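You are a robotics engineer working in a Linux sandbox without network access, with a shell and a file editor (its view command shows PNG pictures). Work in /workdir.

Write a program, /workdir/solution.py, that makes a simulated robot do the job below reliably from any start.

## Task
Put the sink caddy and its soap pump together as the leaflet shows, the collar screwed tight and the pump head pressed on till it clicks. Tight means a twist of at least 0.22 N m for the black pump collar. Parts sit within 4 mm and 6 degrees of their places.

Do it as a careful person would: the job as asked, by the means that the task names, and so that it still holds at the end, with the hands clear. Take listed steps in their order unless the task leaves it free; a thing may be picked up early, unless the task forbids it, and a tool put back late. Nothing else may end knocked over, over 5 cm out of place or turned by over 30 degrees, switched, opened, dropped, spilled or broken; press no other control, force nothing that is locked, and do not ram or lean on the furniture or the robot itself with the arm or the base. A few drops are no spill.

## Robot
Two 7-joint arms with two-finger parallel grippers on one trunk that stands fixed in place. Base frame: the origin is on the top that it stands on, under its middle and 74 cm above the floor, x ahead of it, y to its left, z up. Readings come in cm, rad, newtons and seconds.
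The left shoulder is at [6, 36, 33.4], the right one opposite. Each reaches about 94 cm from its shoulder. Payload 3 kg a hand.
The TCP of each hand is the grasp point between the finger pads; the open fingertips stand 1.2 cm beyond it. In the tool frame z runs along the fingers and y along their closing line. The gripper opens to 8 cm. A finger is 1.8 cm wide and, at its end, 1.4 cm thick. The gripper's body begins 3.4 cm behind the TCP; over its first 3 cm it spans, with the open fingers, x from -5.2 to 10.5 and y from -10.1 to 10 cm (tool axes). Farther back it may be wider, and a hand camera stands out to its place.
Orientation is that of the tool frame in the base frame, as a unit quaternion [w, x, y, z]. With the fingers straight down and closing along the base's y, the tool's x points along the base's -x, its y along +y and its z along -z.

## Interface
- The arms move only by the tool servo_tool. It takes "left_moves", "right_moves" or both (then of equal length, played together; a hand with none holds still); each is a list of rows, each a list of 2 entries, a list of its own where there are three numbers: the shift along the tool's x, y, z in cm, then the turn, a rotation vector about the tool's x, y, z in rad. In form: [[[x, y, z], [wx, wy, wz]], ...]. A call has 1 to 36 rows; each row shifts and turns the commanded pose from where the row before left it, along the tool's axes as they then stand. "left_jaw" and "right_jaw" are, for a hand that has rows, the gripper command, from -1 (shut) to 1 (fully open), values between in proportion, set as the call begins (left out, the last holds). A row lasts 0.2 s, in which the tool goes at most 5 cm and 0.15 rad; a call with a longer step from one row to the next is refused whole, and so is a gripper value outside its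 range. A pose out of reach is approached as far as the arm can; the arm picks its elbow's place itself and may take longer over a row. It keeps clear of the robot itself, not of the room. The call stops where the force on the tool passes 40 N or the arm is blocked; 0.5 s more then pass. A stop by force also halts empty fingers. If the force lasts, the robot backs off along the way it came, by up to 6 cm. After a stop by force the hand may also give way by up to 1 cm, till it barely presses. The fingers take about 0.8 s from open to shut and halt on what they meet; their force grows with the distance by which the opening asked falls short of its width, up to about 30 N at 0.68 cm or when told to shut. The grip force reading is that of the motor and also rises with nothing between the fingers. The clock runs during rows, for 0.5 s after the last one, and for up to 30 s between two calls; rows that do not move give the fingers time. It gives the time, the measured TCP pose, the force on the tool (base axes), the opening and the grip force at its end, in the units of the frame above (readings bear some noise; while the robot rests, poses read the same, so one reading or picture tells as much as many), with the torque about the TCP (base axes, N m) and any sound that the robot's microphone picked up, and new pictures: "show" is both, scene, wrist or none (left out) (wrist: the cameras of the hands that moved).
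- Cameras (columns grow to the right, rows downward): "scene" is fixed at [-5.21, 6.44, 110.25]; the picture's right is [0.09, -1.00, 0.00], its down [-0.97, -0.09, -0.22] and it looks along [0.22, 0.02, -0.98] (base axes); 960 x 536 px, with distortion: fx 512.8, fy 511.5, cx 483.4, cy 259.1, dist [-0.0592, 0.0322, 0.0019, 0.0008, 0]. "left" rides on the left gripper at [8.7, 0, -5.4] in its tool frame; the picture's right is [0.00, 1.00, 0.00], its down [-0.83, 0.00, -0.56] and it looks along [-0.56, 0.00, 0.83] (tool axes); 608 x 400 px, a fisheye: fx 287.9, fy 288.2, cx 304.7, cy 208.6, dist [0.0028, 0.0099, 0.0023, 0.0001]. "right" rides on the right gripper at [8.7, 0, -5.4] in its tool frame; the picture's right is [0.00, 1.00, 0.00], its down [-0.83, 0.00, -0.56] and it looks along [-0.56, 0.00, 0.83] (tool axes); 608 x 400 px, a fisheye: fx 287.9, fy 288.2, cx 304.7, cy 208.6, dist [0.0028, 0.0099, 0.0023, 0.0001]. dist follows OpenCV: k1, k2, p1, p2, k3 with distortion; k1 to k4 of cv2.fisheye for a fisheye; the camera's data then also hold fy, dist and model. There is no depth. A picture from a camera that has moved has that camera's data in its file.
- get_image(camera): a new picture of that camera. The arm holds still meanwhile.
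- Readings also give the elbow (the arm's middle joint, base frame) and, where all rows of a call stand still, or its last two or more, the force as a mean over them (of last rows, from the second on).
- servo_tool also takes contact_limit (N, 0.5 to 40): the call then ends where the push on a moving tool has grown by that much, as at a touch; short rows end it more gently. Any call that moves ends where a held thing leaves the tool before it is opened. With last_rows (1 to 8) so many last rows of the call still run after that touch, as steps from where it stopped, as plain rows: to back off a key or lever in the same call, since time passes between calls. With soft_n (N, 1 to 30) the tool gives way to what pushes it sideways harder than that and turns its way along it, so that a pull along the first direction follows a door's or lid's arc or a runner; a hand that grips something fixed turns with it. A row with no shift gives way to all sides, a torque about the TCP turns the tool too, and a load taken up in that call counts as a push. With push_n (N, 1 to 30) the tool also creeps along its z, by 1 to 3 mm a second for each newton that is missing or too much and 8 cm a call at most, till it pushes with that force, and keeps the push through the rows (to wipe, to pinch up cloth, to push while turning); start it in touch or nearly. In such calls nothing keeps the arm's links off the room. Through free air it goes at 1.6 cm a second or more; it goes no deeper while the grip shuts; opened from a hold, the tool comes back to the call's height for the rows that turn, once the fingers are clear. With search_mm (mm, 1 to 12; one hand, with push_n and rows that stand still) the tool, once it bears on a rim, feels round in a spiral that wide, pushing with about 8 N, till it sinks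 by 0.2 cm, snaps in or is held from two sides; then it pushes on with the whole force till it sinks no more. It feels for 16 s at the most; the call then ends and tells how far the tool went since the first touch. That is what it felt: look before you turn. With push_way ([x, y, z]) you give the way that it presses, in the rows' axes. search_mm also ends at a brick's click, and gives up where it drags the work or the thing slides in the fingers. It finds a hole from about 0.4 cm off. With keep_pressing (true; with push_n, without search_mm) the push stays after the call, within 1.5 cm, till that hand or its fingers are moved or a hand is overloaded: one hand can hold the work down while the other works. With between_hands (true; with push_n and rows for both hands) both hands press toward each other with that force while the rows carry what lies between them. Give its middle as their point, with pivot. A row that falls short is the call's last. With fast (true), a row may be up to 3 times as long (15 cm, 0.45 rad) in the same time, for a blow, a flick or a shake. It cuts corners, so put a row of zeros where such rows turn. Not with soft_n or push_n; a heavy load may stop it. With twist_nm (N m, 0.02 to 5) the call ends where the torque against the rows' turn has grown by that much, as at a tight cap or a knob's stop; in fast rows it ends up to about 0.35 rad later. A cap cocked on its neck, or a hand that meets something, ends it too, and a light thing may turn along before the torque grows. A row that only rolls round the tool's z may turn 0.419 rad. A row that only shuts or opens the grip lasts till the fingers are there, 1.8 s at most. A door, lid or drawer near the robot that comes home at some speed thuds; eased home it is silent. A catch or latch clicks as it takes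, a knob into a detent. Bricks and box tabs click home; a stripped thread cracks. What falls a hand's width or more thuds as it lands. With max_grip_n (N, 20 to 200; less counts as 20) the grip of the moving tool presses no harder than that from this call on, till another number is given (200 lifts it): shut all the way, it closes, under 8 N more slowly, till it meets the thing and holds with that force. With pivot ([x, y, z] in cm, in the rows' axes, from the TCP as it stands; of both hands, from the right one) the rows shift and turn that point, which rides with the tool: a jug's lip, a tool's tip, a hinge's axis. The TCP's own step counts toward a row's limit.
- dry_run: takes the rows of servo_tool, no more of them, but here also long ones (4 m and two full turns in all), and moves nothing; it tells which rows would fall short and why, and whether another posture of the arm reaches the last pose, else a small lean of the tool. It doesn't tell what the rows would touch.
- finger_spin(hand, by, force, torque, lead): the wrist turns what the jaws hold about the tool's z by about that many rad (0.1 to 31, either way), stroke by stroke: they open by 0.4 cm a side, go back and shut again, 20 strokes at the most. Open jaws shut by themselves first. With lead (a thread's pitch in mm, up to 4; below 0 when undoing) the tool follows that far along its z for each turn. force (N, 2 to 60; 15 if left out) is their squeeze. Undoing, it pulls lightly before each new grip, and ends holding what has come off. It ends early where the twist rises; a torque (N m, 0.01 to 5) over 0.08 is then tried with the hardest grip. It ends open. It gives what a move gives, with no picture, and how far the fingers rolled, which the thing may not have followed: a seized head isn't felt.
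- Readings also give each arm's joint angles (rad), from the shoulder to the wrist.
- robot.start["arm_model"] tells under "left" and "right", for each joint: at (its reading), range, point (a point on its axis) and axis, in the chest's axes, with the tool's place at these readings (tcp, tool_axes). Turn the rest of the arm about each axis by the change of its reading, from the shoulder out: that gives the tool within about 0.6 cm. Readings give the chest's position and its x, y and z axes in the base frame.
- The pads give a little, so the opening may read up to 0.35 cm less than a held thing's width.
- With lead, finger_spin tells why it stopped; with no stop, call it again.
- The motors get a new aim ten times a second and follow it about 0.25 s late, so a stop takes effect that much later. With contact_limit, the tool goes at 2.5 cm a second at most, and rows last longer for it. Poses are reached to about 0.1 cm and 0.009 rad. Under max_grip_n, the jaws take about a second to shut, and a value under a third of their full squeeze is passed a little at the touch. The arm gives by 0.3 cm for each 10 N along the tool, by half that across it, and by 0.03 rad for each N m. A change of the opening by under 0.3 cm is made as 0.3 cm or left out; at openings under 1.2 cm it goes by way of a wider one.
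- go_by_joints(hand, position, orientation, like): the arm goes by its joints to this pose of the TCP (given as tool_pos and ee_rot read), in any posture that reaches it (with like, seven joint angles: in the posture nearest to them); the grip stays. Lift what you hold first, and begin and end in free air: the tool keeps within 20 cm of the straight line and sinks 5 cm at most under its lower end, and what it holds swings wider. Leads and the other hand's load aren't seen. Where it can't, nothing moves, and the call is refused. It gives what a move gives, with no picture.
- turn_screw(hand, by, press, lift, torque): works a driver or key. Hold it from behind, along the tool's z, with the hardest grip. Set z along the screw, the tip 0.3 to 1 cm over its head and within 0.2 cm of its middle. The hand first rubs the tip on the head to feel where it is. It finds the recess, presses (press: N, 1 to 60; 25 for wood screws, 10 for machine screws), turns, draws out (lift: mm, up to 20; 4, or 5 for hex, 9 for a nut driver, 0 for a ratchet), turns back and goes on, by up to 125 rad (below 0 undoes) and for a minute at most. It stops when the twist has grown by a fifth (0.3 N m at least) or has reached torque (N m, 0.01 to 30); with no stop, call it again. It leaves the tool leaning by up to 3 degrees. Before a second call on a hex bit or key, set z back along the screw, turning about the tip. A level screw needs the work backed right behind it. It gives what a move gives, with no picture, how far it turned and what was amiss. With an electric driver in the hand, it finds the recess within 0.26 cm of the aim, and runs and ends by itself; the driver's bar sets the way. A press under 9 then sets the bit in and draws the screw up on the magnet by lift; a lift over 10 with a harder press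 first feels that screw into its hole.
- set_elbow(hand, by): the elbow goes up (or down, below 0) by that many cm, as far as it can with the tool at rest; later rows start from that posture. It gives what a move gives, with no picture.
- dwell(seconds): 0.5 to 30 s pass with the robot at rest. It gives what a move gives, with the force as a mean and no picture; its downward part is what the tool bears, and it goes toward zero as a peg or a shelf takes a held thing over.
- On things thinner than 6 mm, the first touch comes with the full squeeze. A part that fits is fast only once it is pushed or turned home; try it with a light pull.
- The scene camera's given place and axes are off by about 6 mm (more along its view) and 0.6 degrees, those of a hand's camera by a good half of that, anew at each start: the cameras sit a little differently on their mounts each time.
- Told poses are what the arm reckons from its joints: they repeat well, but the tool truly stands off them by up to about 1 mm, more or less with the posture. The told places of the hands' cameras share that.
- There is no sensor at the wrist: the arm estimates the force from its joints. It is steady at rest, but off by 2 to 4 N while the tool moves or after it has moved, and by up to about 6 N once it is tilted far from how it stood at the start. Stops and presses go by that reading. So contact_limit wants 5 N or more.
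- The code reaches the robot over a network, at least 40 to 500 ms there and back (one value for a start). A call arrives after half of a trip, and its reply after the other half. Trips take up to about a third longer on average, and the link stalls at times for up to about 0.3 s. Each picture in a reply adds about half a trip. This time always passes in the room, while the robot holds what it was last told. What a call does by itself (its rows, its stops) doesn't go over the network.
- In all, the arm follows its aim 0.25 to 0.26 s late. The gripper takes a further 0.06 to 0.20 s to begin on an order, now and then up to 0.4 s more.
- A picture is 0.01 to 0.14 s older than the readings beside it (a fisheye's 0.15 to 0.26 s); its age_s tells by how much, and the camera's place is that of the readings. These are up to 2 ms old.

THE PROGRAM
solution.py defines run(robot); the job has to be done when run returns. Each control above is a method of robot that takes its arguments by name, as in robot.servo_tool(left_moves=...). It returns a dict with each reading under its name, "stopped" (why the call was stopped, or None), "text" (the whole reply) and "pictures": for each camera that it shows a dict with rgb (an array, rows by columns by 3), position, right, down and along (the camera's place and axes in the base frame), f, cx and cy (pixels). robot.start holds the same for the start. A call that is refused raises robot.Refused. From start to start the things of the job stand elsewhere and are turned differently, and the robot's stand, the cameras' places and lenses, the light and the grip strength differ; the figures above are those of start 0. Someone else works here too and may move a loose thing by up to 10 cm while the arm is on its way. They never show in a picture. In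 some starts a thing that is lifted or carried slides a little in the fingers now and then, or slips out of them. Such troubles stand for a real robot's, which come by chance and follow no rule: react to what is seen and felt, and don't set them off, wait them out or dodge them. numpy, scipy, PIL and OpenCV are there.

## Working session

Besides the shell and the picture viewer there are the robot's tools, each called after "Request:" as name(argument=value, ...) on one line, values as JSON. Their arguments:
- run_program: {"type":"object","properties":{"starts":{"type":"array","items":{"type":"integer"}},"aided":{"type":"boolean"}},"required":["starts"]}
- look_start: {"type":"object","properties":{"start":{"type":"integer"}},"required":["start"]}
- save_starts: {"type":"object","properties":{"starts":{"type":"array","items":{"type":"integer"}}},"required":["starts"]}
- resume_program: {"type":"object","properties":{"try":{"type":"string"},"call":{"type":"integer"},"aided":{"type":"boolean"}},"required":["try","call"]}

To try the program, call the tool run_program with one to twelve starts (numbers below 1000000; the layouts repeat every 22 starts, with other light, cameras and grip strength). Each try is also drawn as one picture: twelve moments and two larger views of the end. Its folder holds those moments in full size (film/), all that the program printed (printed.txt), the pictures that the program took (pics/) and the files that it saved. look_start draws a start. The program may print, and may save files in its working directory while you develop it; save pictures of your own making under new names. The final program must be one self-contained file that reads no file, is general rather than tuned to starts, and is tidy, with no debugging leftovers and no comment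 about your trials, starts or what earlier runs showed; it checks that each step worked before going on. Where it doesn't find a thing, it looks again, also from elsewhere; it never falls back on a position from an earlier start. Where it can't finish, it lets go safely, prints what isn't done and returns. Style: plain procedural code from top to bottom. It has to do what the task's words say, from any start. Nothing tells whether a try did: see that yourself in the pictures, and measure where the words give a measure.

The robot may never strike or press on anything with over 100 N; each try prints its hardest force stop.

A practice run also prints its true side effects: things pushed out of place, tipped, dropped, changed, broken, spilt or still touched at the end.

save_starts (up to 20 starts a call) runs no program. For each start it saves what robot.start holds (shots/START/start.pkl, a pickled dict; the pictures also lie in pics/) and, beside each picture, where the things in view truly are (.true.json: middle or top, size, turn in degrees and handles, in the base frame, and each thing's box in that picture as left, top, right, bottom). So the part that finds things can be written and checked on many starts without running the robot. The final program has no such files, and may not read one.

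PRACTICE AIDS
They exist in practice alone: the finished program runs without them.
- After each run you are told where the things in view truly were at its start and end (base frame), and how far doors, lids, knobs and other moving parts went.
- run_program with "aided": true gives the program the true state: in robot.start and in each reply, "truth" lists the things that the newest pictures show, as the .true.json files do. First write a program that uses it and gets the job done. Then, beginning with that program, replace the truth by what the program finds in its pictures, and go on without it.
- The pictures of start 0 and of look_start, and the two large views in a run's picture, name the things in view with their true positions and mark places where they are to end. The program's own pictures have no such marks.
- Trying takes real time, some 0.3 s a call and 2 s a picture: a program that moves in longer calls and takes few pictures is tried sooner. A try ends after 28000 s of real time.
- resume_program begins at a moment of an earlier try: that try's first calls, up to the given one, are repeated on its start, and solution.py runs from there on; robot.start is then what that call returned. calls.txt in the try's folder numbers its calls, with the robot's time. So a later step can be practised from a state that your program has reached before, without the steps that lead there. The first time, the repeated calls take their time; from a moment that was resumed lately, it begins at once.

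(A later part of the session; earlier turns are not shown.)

```bash
cd /workdir; cat src/10_geometry.py | grep -A3 "^def " | grep -v "^--" | cut -c1-150 | head -70; grep -n "name == 'head'" -A8 src/22_models.py | cut -c1-220; grep -n "^D = " -A14 src/22_models.py | cut -c1-200; cat /tmp/m/r.py; grep -n "def check_stock" -A22 src/75_stock.py
```

```text
def unit(v):
    return v / (np.linalg.norm(v, axis=-1, keepdims=True) + 1e-12)


def shift(*xyz):
    pose = np.eye(4)
    pose[:3, 3] = np.ravel(xyz)
    return pose
def turn(vector):
    pose = np.eye(4)
    pose[:3, :3] = cv2.Rodrigues(np.asarray(vector, float))[0]
    return pose
def turn_about(point, vector):
    return shift(point) @ turn(vector) @ shift(-np.asarray(point, float))


def turn_of(pose):
    return Rotation.from_matrix(pose[..., :3, :3]).as_rotvec()


def angle_between(a, b):
    return np.arccos(np.clip(np.sum(unit(a) * unit(b), axis=-1), -1, 1))


def turn_between(a, b):
    """The shortest turn that takes direction a to direction b."""
    return unit(np.cross(a, b)) * angle_between(a, b)

def inverse(pose):
    return np.linalg.inv(pose)


def moved(pose, points):
    return np.asarray(points, float) @ pose[:3, :3].T + pose[:3, 3]


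def blend(a, b, part):
    pose = a @ turn(turn_of(inverse(a) @ b) * part)
    pose[:3, 3] = a[:3, 3] + (b[:3, 3] - a[:3, 3]) * part
    return pose
def fingers_down(yaw=0.0, pitch=0.0):
    """Tool axes; with no yaw the camera is on the robot's side, and pitch swings the fingers away from it."""
    return turn(Z * yaw) @ turn(Y * (np.pi - pitch))

43:    if name == 'head':
44-        return joined(lathe([(0, 0), (d.hr, 0), (d.hr, d.hh2), (d.hr2, d.hh), (0, d.hh)], 'steel', step),
45-                      pipe([[-d.hr, 0, d.hz], [-d.hl, 0, d.hz1], [-d.hl1, 0, d.hz3], [-d.hl2, 0, d.hz2]], d.hsr, 'steel', step))
46-    if name == 'post':
47-        return joined(block(d.ow, d.ow, 0, d.oh, 'wood', step),
48-                      lathe([(0.69, 0.71), (d.orr, 0.71), (d.orr, -0.71), (0.69, -0.71)], 'wood', step, shift(0, 0, d.oz) @ turn(X * np.pi / 2)))
49-    if name == 'rail':
50-        return joined(lathe([(0, 0), (d.rr0, 0), (d.rr, d.rz), (d.rr, d.rl)], 'steel', step),
51-                      lathe([(0, d.rl), (d.rk, d.rl), (d.rk, d.rt - 0.15), (d.rk - 0.15, d.rt), (0, d.rt)], 'black', step))
3:D = dict(yr0=0.9, yr2=1.09, yz2=11.625, qi=0.604, qr=0.692, q0=0.052, q1=2.115, kh2=2.179, kr2=1.612, hh2=2.123, hr2=1.105,
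4-         hz1=1.752, hl1=4.357, hz3=1.594, ow=0.692, oh=12.949, rr0=0.28, rz=0.35, rt=20.141, gw=2.796, gl=4.009, gh=1.314, sy=3.627,
5-         w0=2.196, w6=1.9, wz6=4.0, w7=1.603, wz7=5.521, ew=1.902, el=3.11, eh=2.574, er=0.379, Px=13.734, Py=11.434, ax=8.531,
6-         ay=-7.186, ar=0.765, ax1=1.003, ay1=-6.967, ar1=1.138, az1=1.511, ax2=-2.984, ay2=-0.473, ar2=1.131, az2=1.568, ax3=-2.964, ay3=6.2,
7-         ar3=0.75, az3=2.098, tx=1.68, ty=5.492, tcx=9.457, tcy=3.02, vx=0.385, vy=1.371, vz=2.813, vcy=-8.053, vx1=4.955, vx2=-7.066,
8-         by=9.802, bx=-1.413, bh=2.885, bz=0.731, gx=-1.815, gy=0.777, ghx=2.924, ghy=4.126, gz=1.877, cx=-1.804, cy=-8.819, cr=2.895,
9-         cz=0.974, sx=3.813, sy1=4.507, sy2=-11.521, sh=0.73, sz=0.333, Bx=5.679, By=14.0, Bz=2.4, bw=2.805, bt=10.005, bc=0.494,
10-         nr=1.472, ni=1.131, nz=11.578, tr=0.365, tz=6.535, yr=1.09, fz0=10.55, fz1=10.824, fr=1.5, yi=0.744, yz=11.774, pr=0.718,
11-         pz=0.894, ps=0.455, ph=4.281, kr=1.896, kh=2.783, ki=0.5, hr=1.311, hh=2.333, hsr=0.348, hz=1.72, hl=4.02, hl2=4.704,
12-         hz2=1.12, oz=11.607, orr=0.567, rr=0.49, rl=18.524, rk=0.849, ur=2.833, ui=2.467, uh=3.992, uf=0.383, sw=0.396, sp=0.586,
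13-         w1=2.133, wz1=2.824, w2=2.333, wz2=3.674, w3=1.313, wz3=4.491, w4=1.674, wz4=6.502, w5=1.315, wz5=7.112)
14-
15-
16-def make_shape(name, step):
17-    """The thing's shape, sampled about every step cm; it stands on z = 0."""
# every rest of every thing at two spots: direct plan? spare plan? set_aside?
__name__='x'
exec(open('/workdir/dev/plans.py').read())
class Done(Exception): pass
def pick(thing,plan): raise Done('%s %.1f w%.1f'%(plan.hand,plan.cost,plan.grip.width))
N=[]
def note(*a): N[:]=[a]
rng=np.random.default_rng(int(sys.argv[1]))
for n in sys.argv[2:]:
    n=n.replace('_',' ')
    T=layout(2)
    for m in ORDER[:ORDER.index(n)]: T[m].pose=place_of(m);world.built.append(m)
    for m in ORDER[ORDER.index(n)+1:]: T[m].pose=shift(100,0,0)@T[m].pose
    t=T[n];t.belief=1
    for k,(lying,count) in enumerate(ways_to_rest(t)):
        if k==0 and LOOKS[t.kind][2][0][0]==0: continue
        for rep in range(2):
            spot=world.origin+[rng.uniform(-8,4),(1 if n in PUMP else -1)*rng.uniform(24,36),0]
            t.pose=settle(t,shift(spot)@turn(Z*rng.uniform(0,6.28))@lying@shift(-t.shape.weight));t0=time.time()
            p=plan_move(t,seat_of(n),setting_hands(n));r=p and '%s %.1f'%(p.hand,p.cost)
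            if not p:
                try: r='aside: %s'%set_aside(t)
                except Done as e: r='aside %s to z%s'%(e,N[0][3].round(1))
                if 'False' in r:
                    p=plan_move(t,seat_of(n),setting_hands(n),spare=True);r+=' spare: %s'%(p and '%s %.1f w%.1f'%(p.hand,p.cost,p.grip.width))
            print(n,LOOKS[t.kind][2][k][:2],middle_of(t).round(0),t.pose[:2,2].round(1),r,'%.0fs'%(time.time()-t0),flush=True)
151:def check_stock(but):
152-    """Look over the whole table again, in case other things than this one have been pushed about."""
153-    try:
154-        rise(15)
155-        views = survey()
156-    finally:
157-        world.floor = world.lowest
158-    follow_base(views)
159-    for thing in [world.things[name] for name in (*BOARDS, *CLEAREST_FIRST) if name not in (*world.built, but)]:
160-        found = search(thing.name, views, middle_of(thing), 14, thing.pose)
161-        world.things[thing.name] = found if found.belief > 0.3 else variant(thing, belief=0.0)
162-
163-
164-def follow_base(views):
165-    """The base is loose: find where it has slid to, with all that is built on it."""
166-    base = world.things['base']
167-    before, was = base.pose, edge_support(base, views)
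168-    adjust([base], views, [loosen_thing(base, [0.4, 0.4, 0.001, 0.0001, 0.0001, 0.02])] + nudges(views, STEADY), (10, 6, 4, 2.5, 1.5))
169-    support, length = edge_support(base, views)
170-    note('base', middle_of(base), turn_of(base.pose)[2] / DEG, was[0], support, length, tr('base'))  # DEV
171-    if support < 0.3 and length > 200:
172-        found = search('base', views, before[:3, 3], 12)
173-        world.things['base'], base.pose = base, found.pose if found.belief > 0.35 else before
```

```bash
cd /workdir; wc -l src/*.py; cat /tmp/m/ed1.py
```

```text
    77 src/10_geometry.py
    83 src/20_shapes.py
   107 src/22_models.py
   119 src/30_camera.py
   173 src/35_fit.py
   300 src/40_see.py
   215 src/50_arm.py
   241 src/60_motion.py
    93 src/65_watch.py
   209 src/70_plan.py
   177 src/75_stock.py
   266 src/80_handle.py
   196 src/85_places.py
   348 src/90_steps.py
  2604 total
import re
def sub(f,a,b,n=1):
    p='/workdir/src/'+f;s=open(p).read()
    assert s.count(a)>=1,(f,a)
    assert n==0 or s.count(a)==n,(f,a,s.count(a))
    open(p,'w').write(s.replace(a,b))
def subdef(f,name,new):
    p='/workdir/src/'+f;s=open(p).read()
    m=re.search(r'^def '+name+r'\(.*?(?=^def |^[A-Z#]|\Z)',s,re.S|re.M);assert m,name
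    tail='\n\n\n' if m.end()<len(s) else '\n'
    open(p,'w').write(s[:m.start()]+(new.strip('\n')+tail if new else '')+s[m.end():])
```

```bash
cd /workdir; cat src/80_handle.py
```

```text
# ---------------------------------------------------------------- picking up and setting in

def grip_of(thing):
    """How the thing is held now."""
    return Record(pose=inverse(thing.pose), width=thing.width)


def matched(thing, pose):
    """Of the poses in which the thing looks as it does in this one, the one that is turned least from how it is now."""
    now, count = pose_of(thing), HOLDS[thing.kind][0]
    if thing.kind == 'ball':
        return shift(moved(pose, thing.shape.middle) - middle_of(thing)) @ now
    if count <= 4:
        return min(pose @ alike(thing), key=lambda other: np.linalg.norm(turn_of(other @ inverse(now))))
    pose = min(pose @ alike(thing)[::count], key=lambda other: angle_between(other[:3, 2], now[:3, 2]))
    now = turn(turn_between(now[:3, 2], pose[:3, 2])) @ now
    return shift((pose - now)[:3, 3]) @ now


def farthest(thing, one, other):
    """How far the thing's points are apart, at most, in two poses."""
    points = thing.shape.middle[None] if thing.kind == 'ball' else thing.rough.cloud
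    return np.linalg.norm(moved(one, points) - moved(other, points), axis=1).max()


def onto(thing, pose):
    """The tool's pose that puts the held thing there."""
    return matched(thing, pose) @ inverse(thing.pose)


def best_shift(thing, views, reach):
    """The level shift, within reach, that lays the thing's outline best on the views' edges."""
    offsets = square(reach, 0.1)
    scores = stroke_share(thing, views, offsets, with_neighbours([thing])) * (1 - 0.2 * np.linalg.norm(offsets, axis=1) / reach)
    return shift(offsets[scores.argmax()])


def confirm(thing, views):
    """Fit the thing in these views of it; it has to be about where it was thought to be.

    The ball mirrors the bare table, so that its outline may be too faint to improve on what is known."""
    prepare(thing, views)
    before, fits = thing.pose, [(0.3 * (thing.kind == 'ball'), thing.pose)]
    spread = [0.4, 0.4, 0.06, 0.02, 0.02, 0.001 if HOLDS[thing.kind][0] > 4 and abs(thing.pose[2, 2]) > 0.7 else 0.1]
    for thing.pose, reaches, handicap in ((before, (8, 5, 3, 2, 1.5), 0), (best_shift(thing, views, 0.7) @ before, (3, 2, 1.5), 0.1)):
        adjust([thing], views, [loosen_thing(thing, spread)] + nudges(views, STEADY), reaches)
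        fits.append((edge_support(thing, views)[0] - handicap, thing.pose))
    thing.pose = max(fits, key=lambda entry: entry[0])[1]
    if thing.kind == 'post':
        find_hole(thing, views, 25)
    seen = belief(thing, views)
    dev_fit('confirm', [thing], views, None, seen, thing.belief, np.array([fit[0] for fit in fits]))  # DEV
    if seen < (0.12 if thing.kind == 'ball' else np.clip(0.55 * thing.belief, 0.2, 0.38)):
        thing.pose, thing.belief = before, 0.0
        raise Trouble(f'the {thing.name} is not where it was')
    if farthest(thing, thing.pose, before) > 1:
        raise Trouble(f'the {thing.name} lies differently')


def pick(thing, plan):
    """Take the thing as planned and lift it."""
    hand, grip, views = plan.hand, plan.grip, []
    thing.pose = thing.pose @ plan.turn
    make_way(hand, plan.pick.joints)
    set_jaws(hand, max(grip.open, gap_now(hand)))
    travel(hand, plan.pick.chain[0], plan.pick.joints[0])
    set_jaws(hand, grip.open)
    for back in (2.5, 0):
        views.append(take_view(hand))
        confirm(thing, views[-2:])
        glide(hand, [thing.pose @ grip.pose @ shift(-Z * back)], 0.8 if back else 0.4, contact_limit=9)
    set_jaws(hand, 0)
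    note('gripped', thing.name, gap_now(hand), grip.width, force_now(hand))  # DEV
    if abs(gap_now(hand) - grip.width + 0.12) > 0.35:
        set_jaws(hand, grip.open)
        world.troubles.append((hand, world.aims[hand]))
        thing.belief = 0.0
        raise Trouble(f'the {thing.name} was not gripped')
    off = inverse(tool_now(hand)) @ thing.pose @ grip.pose
    thing.pose = shift(off[:3, 3] * [1, 0, 1]) @ turn(turn_of(off) * Y) @ inverse(grip.pose)
    thing.hand, thing.width, thing.taken, thing.awkward = hand, gap_now(hand) + 0.12, thing.pose, False
    lift = plan.pick.chain[2] @ inverse(plan.pick.chain[1])
    glide(hand, [shift(Z * 1.0) @ world.aims[hand], lift @ world.aims[hand]])
    check_held(thing)


def check_held(thing):
    if gap_now(thing.hand) < thing.width - 0.6:
        raise Trouble(f'the {thing.name} slipped out')


def in_hand_spread(thing):
    return [0.1, 0.04, 0.1, 0.015, 0.06, 0.06 if thing.kind == 'head' else 0.015]


def possible_slides(thing, views):
    """Shifts after which the thing is still between the pads, but for those that these views could hardly show."""
    slides = square(1.8, 0.15)[:, [0, 2, 1]]
    points = moved(thing.taken, thing.shape.cloud)
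    touching = points[np.abs(points[:, 1]) > thing.width / 2 - 0.15][:, ::2]
    ray = unit(world.lenses[thing.hand][:3, 3])
    possible = np.abs(slides @ ray) < 1.6 * np.abs(slides @ np.cross(ray, Y)) + (0.8 if len(views) > 1 else 0.05)
    if len(touching):
        possible &= cdist(-slides[:, ::2], touching - [0, 0.2], 'chebyshev').min(axis=1) < 0.8
    return np.vstack([np.zeros(3), slides[possible]])


def fit_in_hand(thing, views, angles):
    """Fit the held thing from the likeliest of its slides and of these turns between the pads."""
    tool, free, slides, tries = tool_now(thing.hand), variant(thing, hand=None), possible_slides(thing, views), []
    prepare(free, views)
    for angle in angles:
        free.pose = tool @ turn(Y * angle) @ thing.taken
        scores = stroke_share(free, views, slides @ tool[:3, :3].T, with_neighbours([free]))
        scores *= (1 - 0.05 * np.linalg.norm(slides, axis=1) - 0.2 * abs(angle))
        tries.append((scores.max(), shift(slides[scores.argmax()]) @ turn(Y * angle) @ thing.taken))
    fits, starts = [], [thing.taken]
    for pose in [thing.pose] + [pose for _, pose in sorted(tries, key=lambda entry: -entry[0])[:2]]:
        if all(farthest(thing, pose, other) > 0.3 for other in starts):
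            starts.append(pose)
    for thing.pose in starts:
        adjust([thing], views, [loosen_thing(thing, in_hand_spread(thing))], (5, 3, 2))
        change = thing.pose @ inverse(thing.taken)
        handicap = 0.07 + 0.03 * np.linalg.norm(change[:3, 3]) + 0.3 * min(0.5, abs(turn_of(change)[1]))
        fits.append((np.mean([edge_support(thing, [view])[0] for view in views]) - handicap * bool(fits), thing.pose))
    thing.pose = max(fits, key=lambda entry: entry[0])[1]
    note('in hand', thing.name, edge_support(thing, views)[0], *[(round(s, 2), moved(p, thing.shape.middle) - moved(thing.taken, thing.shape.middle), round(turn_of(p @ inverse(thing.taken))[1] / DEG)) for s, p in fits])  # DEV
    return edge_support(thing, views)[0]


def find_in_hand(thing, views):
    """Find how the thing sits between the fingers, where it may have slid or turned since it was taken."""
    check_held(thing)
    step = min(0.14, 0.7 / thing.shape.radius)
    support = fit_in_hand(thing, views, [0] if thing.kind == 'ball' else np.arange(-4, 5) * step)
    if support < 0.3 and thing.kind != 'ball':
        support = fit_in_hand(thing, views, np.arange(-1.2, 1.2, step))
    if support < 0.24 and world.doubts.count(thing.name) < 2:
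        world.doubts.append(thing.name)
        thing.belief = 0.0
        raise Trouble(f'it is not clear how the {thing.name} is held')


def bring(thing, seat_of):
    """Carry the held thing to just before its seat; the arm's postures for setting it in are returned."""
    hand = thing.hand
    for there in (False, True):
        view = take_view(hand)
        find_in_hand(thing, [view])
        if there:
            follow_base([view])
        seat = seat_of(thing.name)
        chains, costs = place_options(thing, grip_of(thing), seat, make_scene([thing.name], seat.on))
        costs += 3 * there * np.linalg.norm(turn_of(chains[:, 0] @ inverse(tool_now(hand))), axis=1)
        place = best_chain(hand, chains, costs, around(hand))
        if not np.isfinite(place.cost):
            thing.awkward = True
            raise Trouble(f'the {thing.name} cannot be set in as it is held')
        make_way(hand, place.joints)
        if there and np.abs(place.joints[0] - joints_now(hand)).max() < 0.6 and np.abs(place.chain[0] - tool_now(hand)).max() < 2.5:
            glide(hand, [place.chain[0]], contact_limit=9)
        else:
            travel(hand, place.chain[0], place.joints[0])
    return place.joints


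def measure(thing, targets, point, views):
    """Fit the held thing and, round the point, the things that it is to go into; these move as one."""
    find_in_hand(thing, views)
    lean = {'post': 0.015, 'base': 0.0005}.get(targets[0].kind, 0.002)
    loose = [loosen(targets, 'pose', point, [0.1, 0.1, 0.02, lean, lean, 0.003]),
             *nudges([view for view in views if view.hand != thing.hand], UNSURE)]
    adjust(targets, views, loose, (10, 6), point)
    adjust([thing, *targets], views, loose + [loosen_thing(thing, in_hand_spread(thing))], (4, 3, 2, 1.5), point)
    dev_fit('both', [thing, *targets], views, point)  # DEV


def line_up(thing, seat_of, gate, postures):
    """Hold the thing just before the gate, in line with it as both hands' cameras see it."""
    hand, observer = thing.hand, OTHER[thing.hand]
    seat = seat_of(thing.name)
    glide(hand, [shift(-seat.way * (gate.depth + 1.1)) @ onto(thing, seat.pose)], 0.6, contact_limit=8)
    point = moved(seat.pose, Z * gate.height) - seat.way * gate.depth
    ray = point - (tool_now(hand) @ world.lenses[hand])[:3, 3]
    sides = [(from_front(70), 0.5), (from_front(15), 0.5)] if thing.kind == 'rail' else [(from_aside(ray), 1.8)]
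    views = [view for cost_of, content in sides
             for view in glance(observer, point, cost_of, ignore=[thing.name, *seat.on], others=postures, content=content)]
    for again in range(4):
        measure(thing, [world.things[name] for name in gate.targets], point, [take_view(hand), *views])
        seat = seat_of(thing.name)
        goal = shift(-seat.way * (gate.depth + 0.5)) @ onto(thing, seat.pose)
        miss = moved(goal @ thing.pose, Z * gate.height) - moved(pose_of(thing), Z * gate.height)
        note('miss', thing.name, miss)  # DEV
        glide(hand, [shift(miss) @ world.aims[hand] if again and thing.kind == 'rail' else goal], 0.3, contact_limit=8)
        if np.linalg.norm(np.cross(miss, seat.way)) < gate.slack:
            return
        views = views[:-1] + [take_view(observer)] if views else []


def slide(thing, seat, depth):
    """Move the held thing on till it is depth cm from its seat, feeling for the hole if it meets a rim; False if it sticks.

    A collar that is nearly down may have caught its thread, and would take the bottle along if it were drawn back."""
    hand, laid = thing.hand, thing.kind in ('grid', 'stone')
    ahead = (onto(thing, seat.pose) - world.aims[hand])[:3, 3] @ seat.way - depth
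    tool = shift(seat.way * ahead) @ world.aims[hand]
    stop = servo(hand, [tool], 0.15 if ahead < 5 else 0.3, contact_limit=7)
    short = (tool - tool_now(hand))[:3, 3] @ seat.way
    note('slid', thing.name, stop, 'short', short, force_now(hand), (tool_now(hand) - tool)[:3, 3])  # DEV
    check_held(thing)
    if short > (0.45 if thing.kind == 'collar' else 0.3) and seat.way[2] < -0.9 and not laid:
        servo(hand, [], still=2, push_n=10, search_mm=4, push_way=(seat.way @ tool_now(hand)[:3, :3]).tolist())
        short = (tool - tool_now(hand))[:3, 3] @ seat.way
        note('searched', world.reply['stopped'], 'short', short, force_now(hand), (tool_now(hand) - tool)[:3, 3], dev_text())  # DEV
        check_held(thing)
    return short < (1.0 if thing.kind == 'collar' else 0.7 if laid else 0.3)


def let_go(thing):
    hand = thing.hand
    thing.hand, thing.pose = None, pose_of(thing)
    set_jaws(hand, min(8, thing.width + 1.0))
    glide(hand, [world.aims[hand] @ shift(-Z * 2), world.aims[hand] @ shift(-Z * BACK_OFF)])


def come_down(way):
    """Bring the hand to where its work, as planned by plan_touch, begins."""
    if way is None:
        raise Trouble('no hand gets there')
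    make_way(way.hand, way.joints)
    travel(way.hand, way.chain[0], way.joints[0])
    set_jaws(way.hand, way.gap)
    glide(way.hand, [way.chain[1]], 0.6, contact_limit=9)
    return way.hand


def push(thing, goal, way, far, *heights, off=0.0):
    """Push the thing to the goal with the fingertips; False if no hand gets at it."""
    plans = [plan_push(thing, goal, way, far, heights, gap, off) for gap in (0, 8)]
    plan = min(filter(None, plans), key=lambda plan: plan.cost, default=None)
    if plan:
        hand = come_down(plan)
        thing.pose = goal
        servo(hand, plan.chain[-1:], 0.15, still=2, contact_limit=7)
        note('pushed', thing.name, hand, plan.gap, way, far, plan.chain[-1][:3, 2], world.reply['stopped'], force_now(hand), (tool_now(hand) - plan.chain[-1])[:3, 3])  # DEV
        clear = shift(-way * 0.4) @ world.aims[hand]
        glide(hand, [clear, clear @ shift(-Z * 6)])
    return bool(plan)


def recover():
    """After a trouble: note what has been lost, and draw empty hands back from things."""
    world.floor = world.lowest
    for hand in HANDS:
        servo(hand, [], still=1)
        for thing in held_by(hand):
            if gap_now(hand) < thing.width - 0.6:
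                thing.hand, thing.pose, thing.belief = None, pose_of(thing), 0.0
                set_jaws(hand, min(8, thing.width + 1))
                del world.troubles[-1:]
        ways = [world.aims[hand], world.aims[hand] @ shift(-Z * 5), shift(Z * 5) @ world.aims[hand]]
        room = hand_room(ways, gap_now(hand), around(hand), load_of(hand))
        if not held_by(hand) and room[0] < 2 and room[1:].max() > room[0]:
            servo(hand, [ways[1 if room[1] > room[2] - 1 else 2]], 1.0, contact_limit=12)
```

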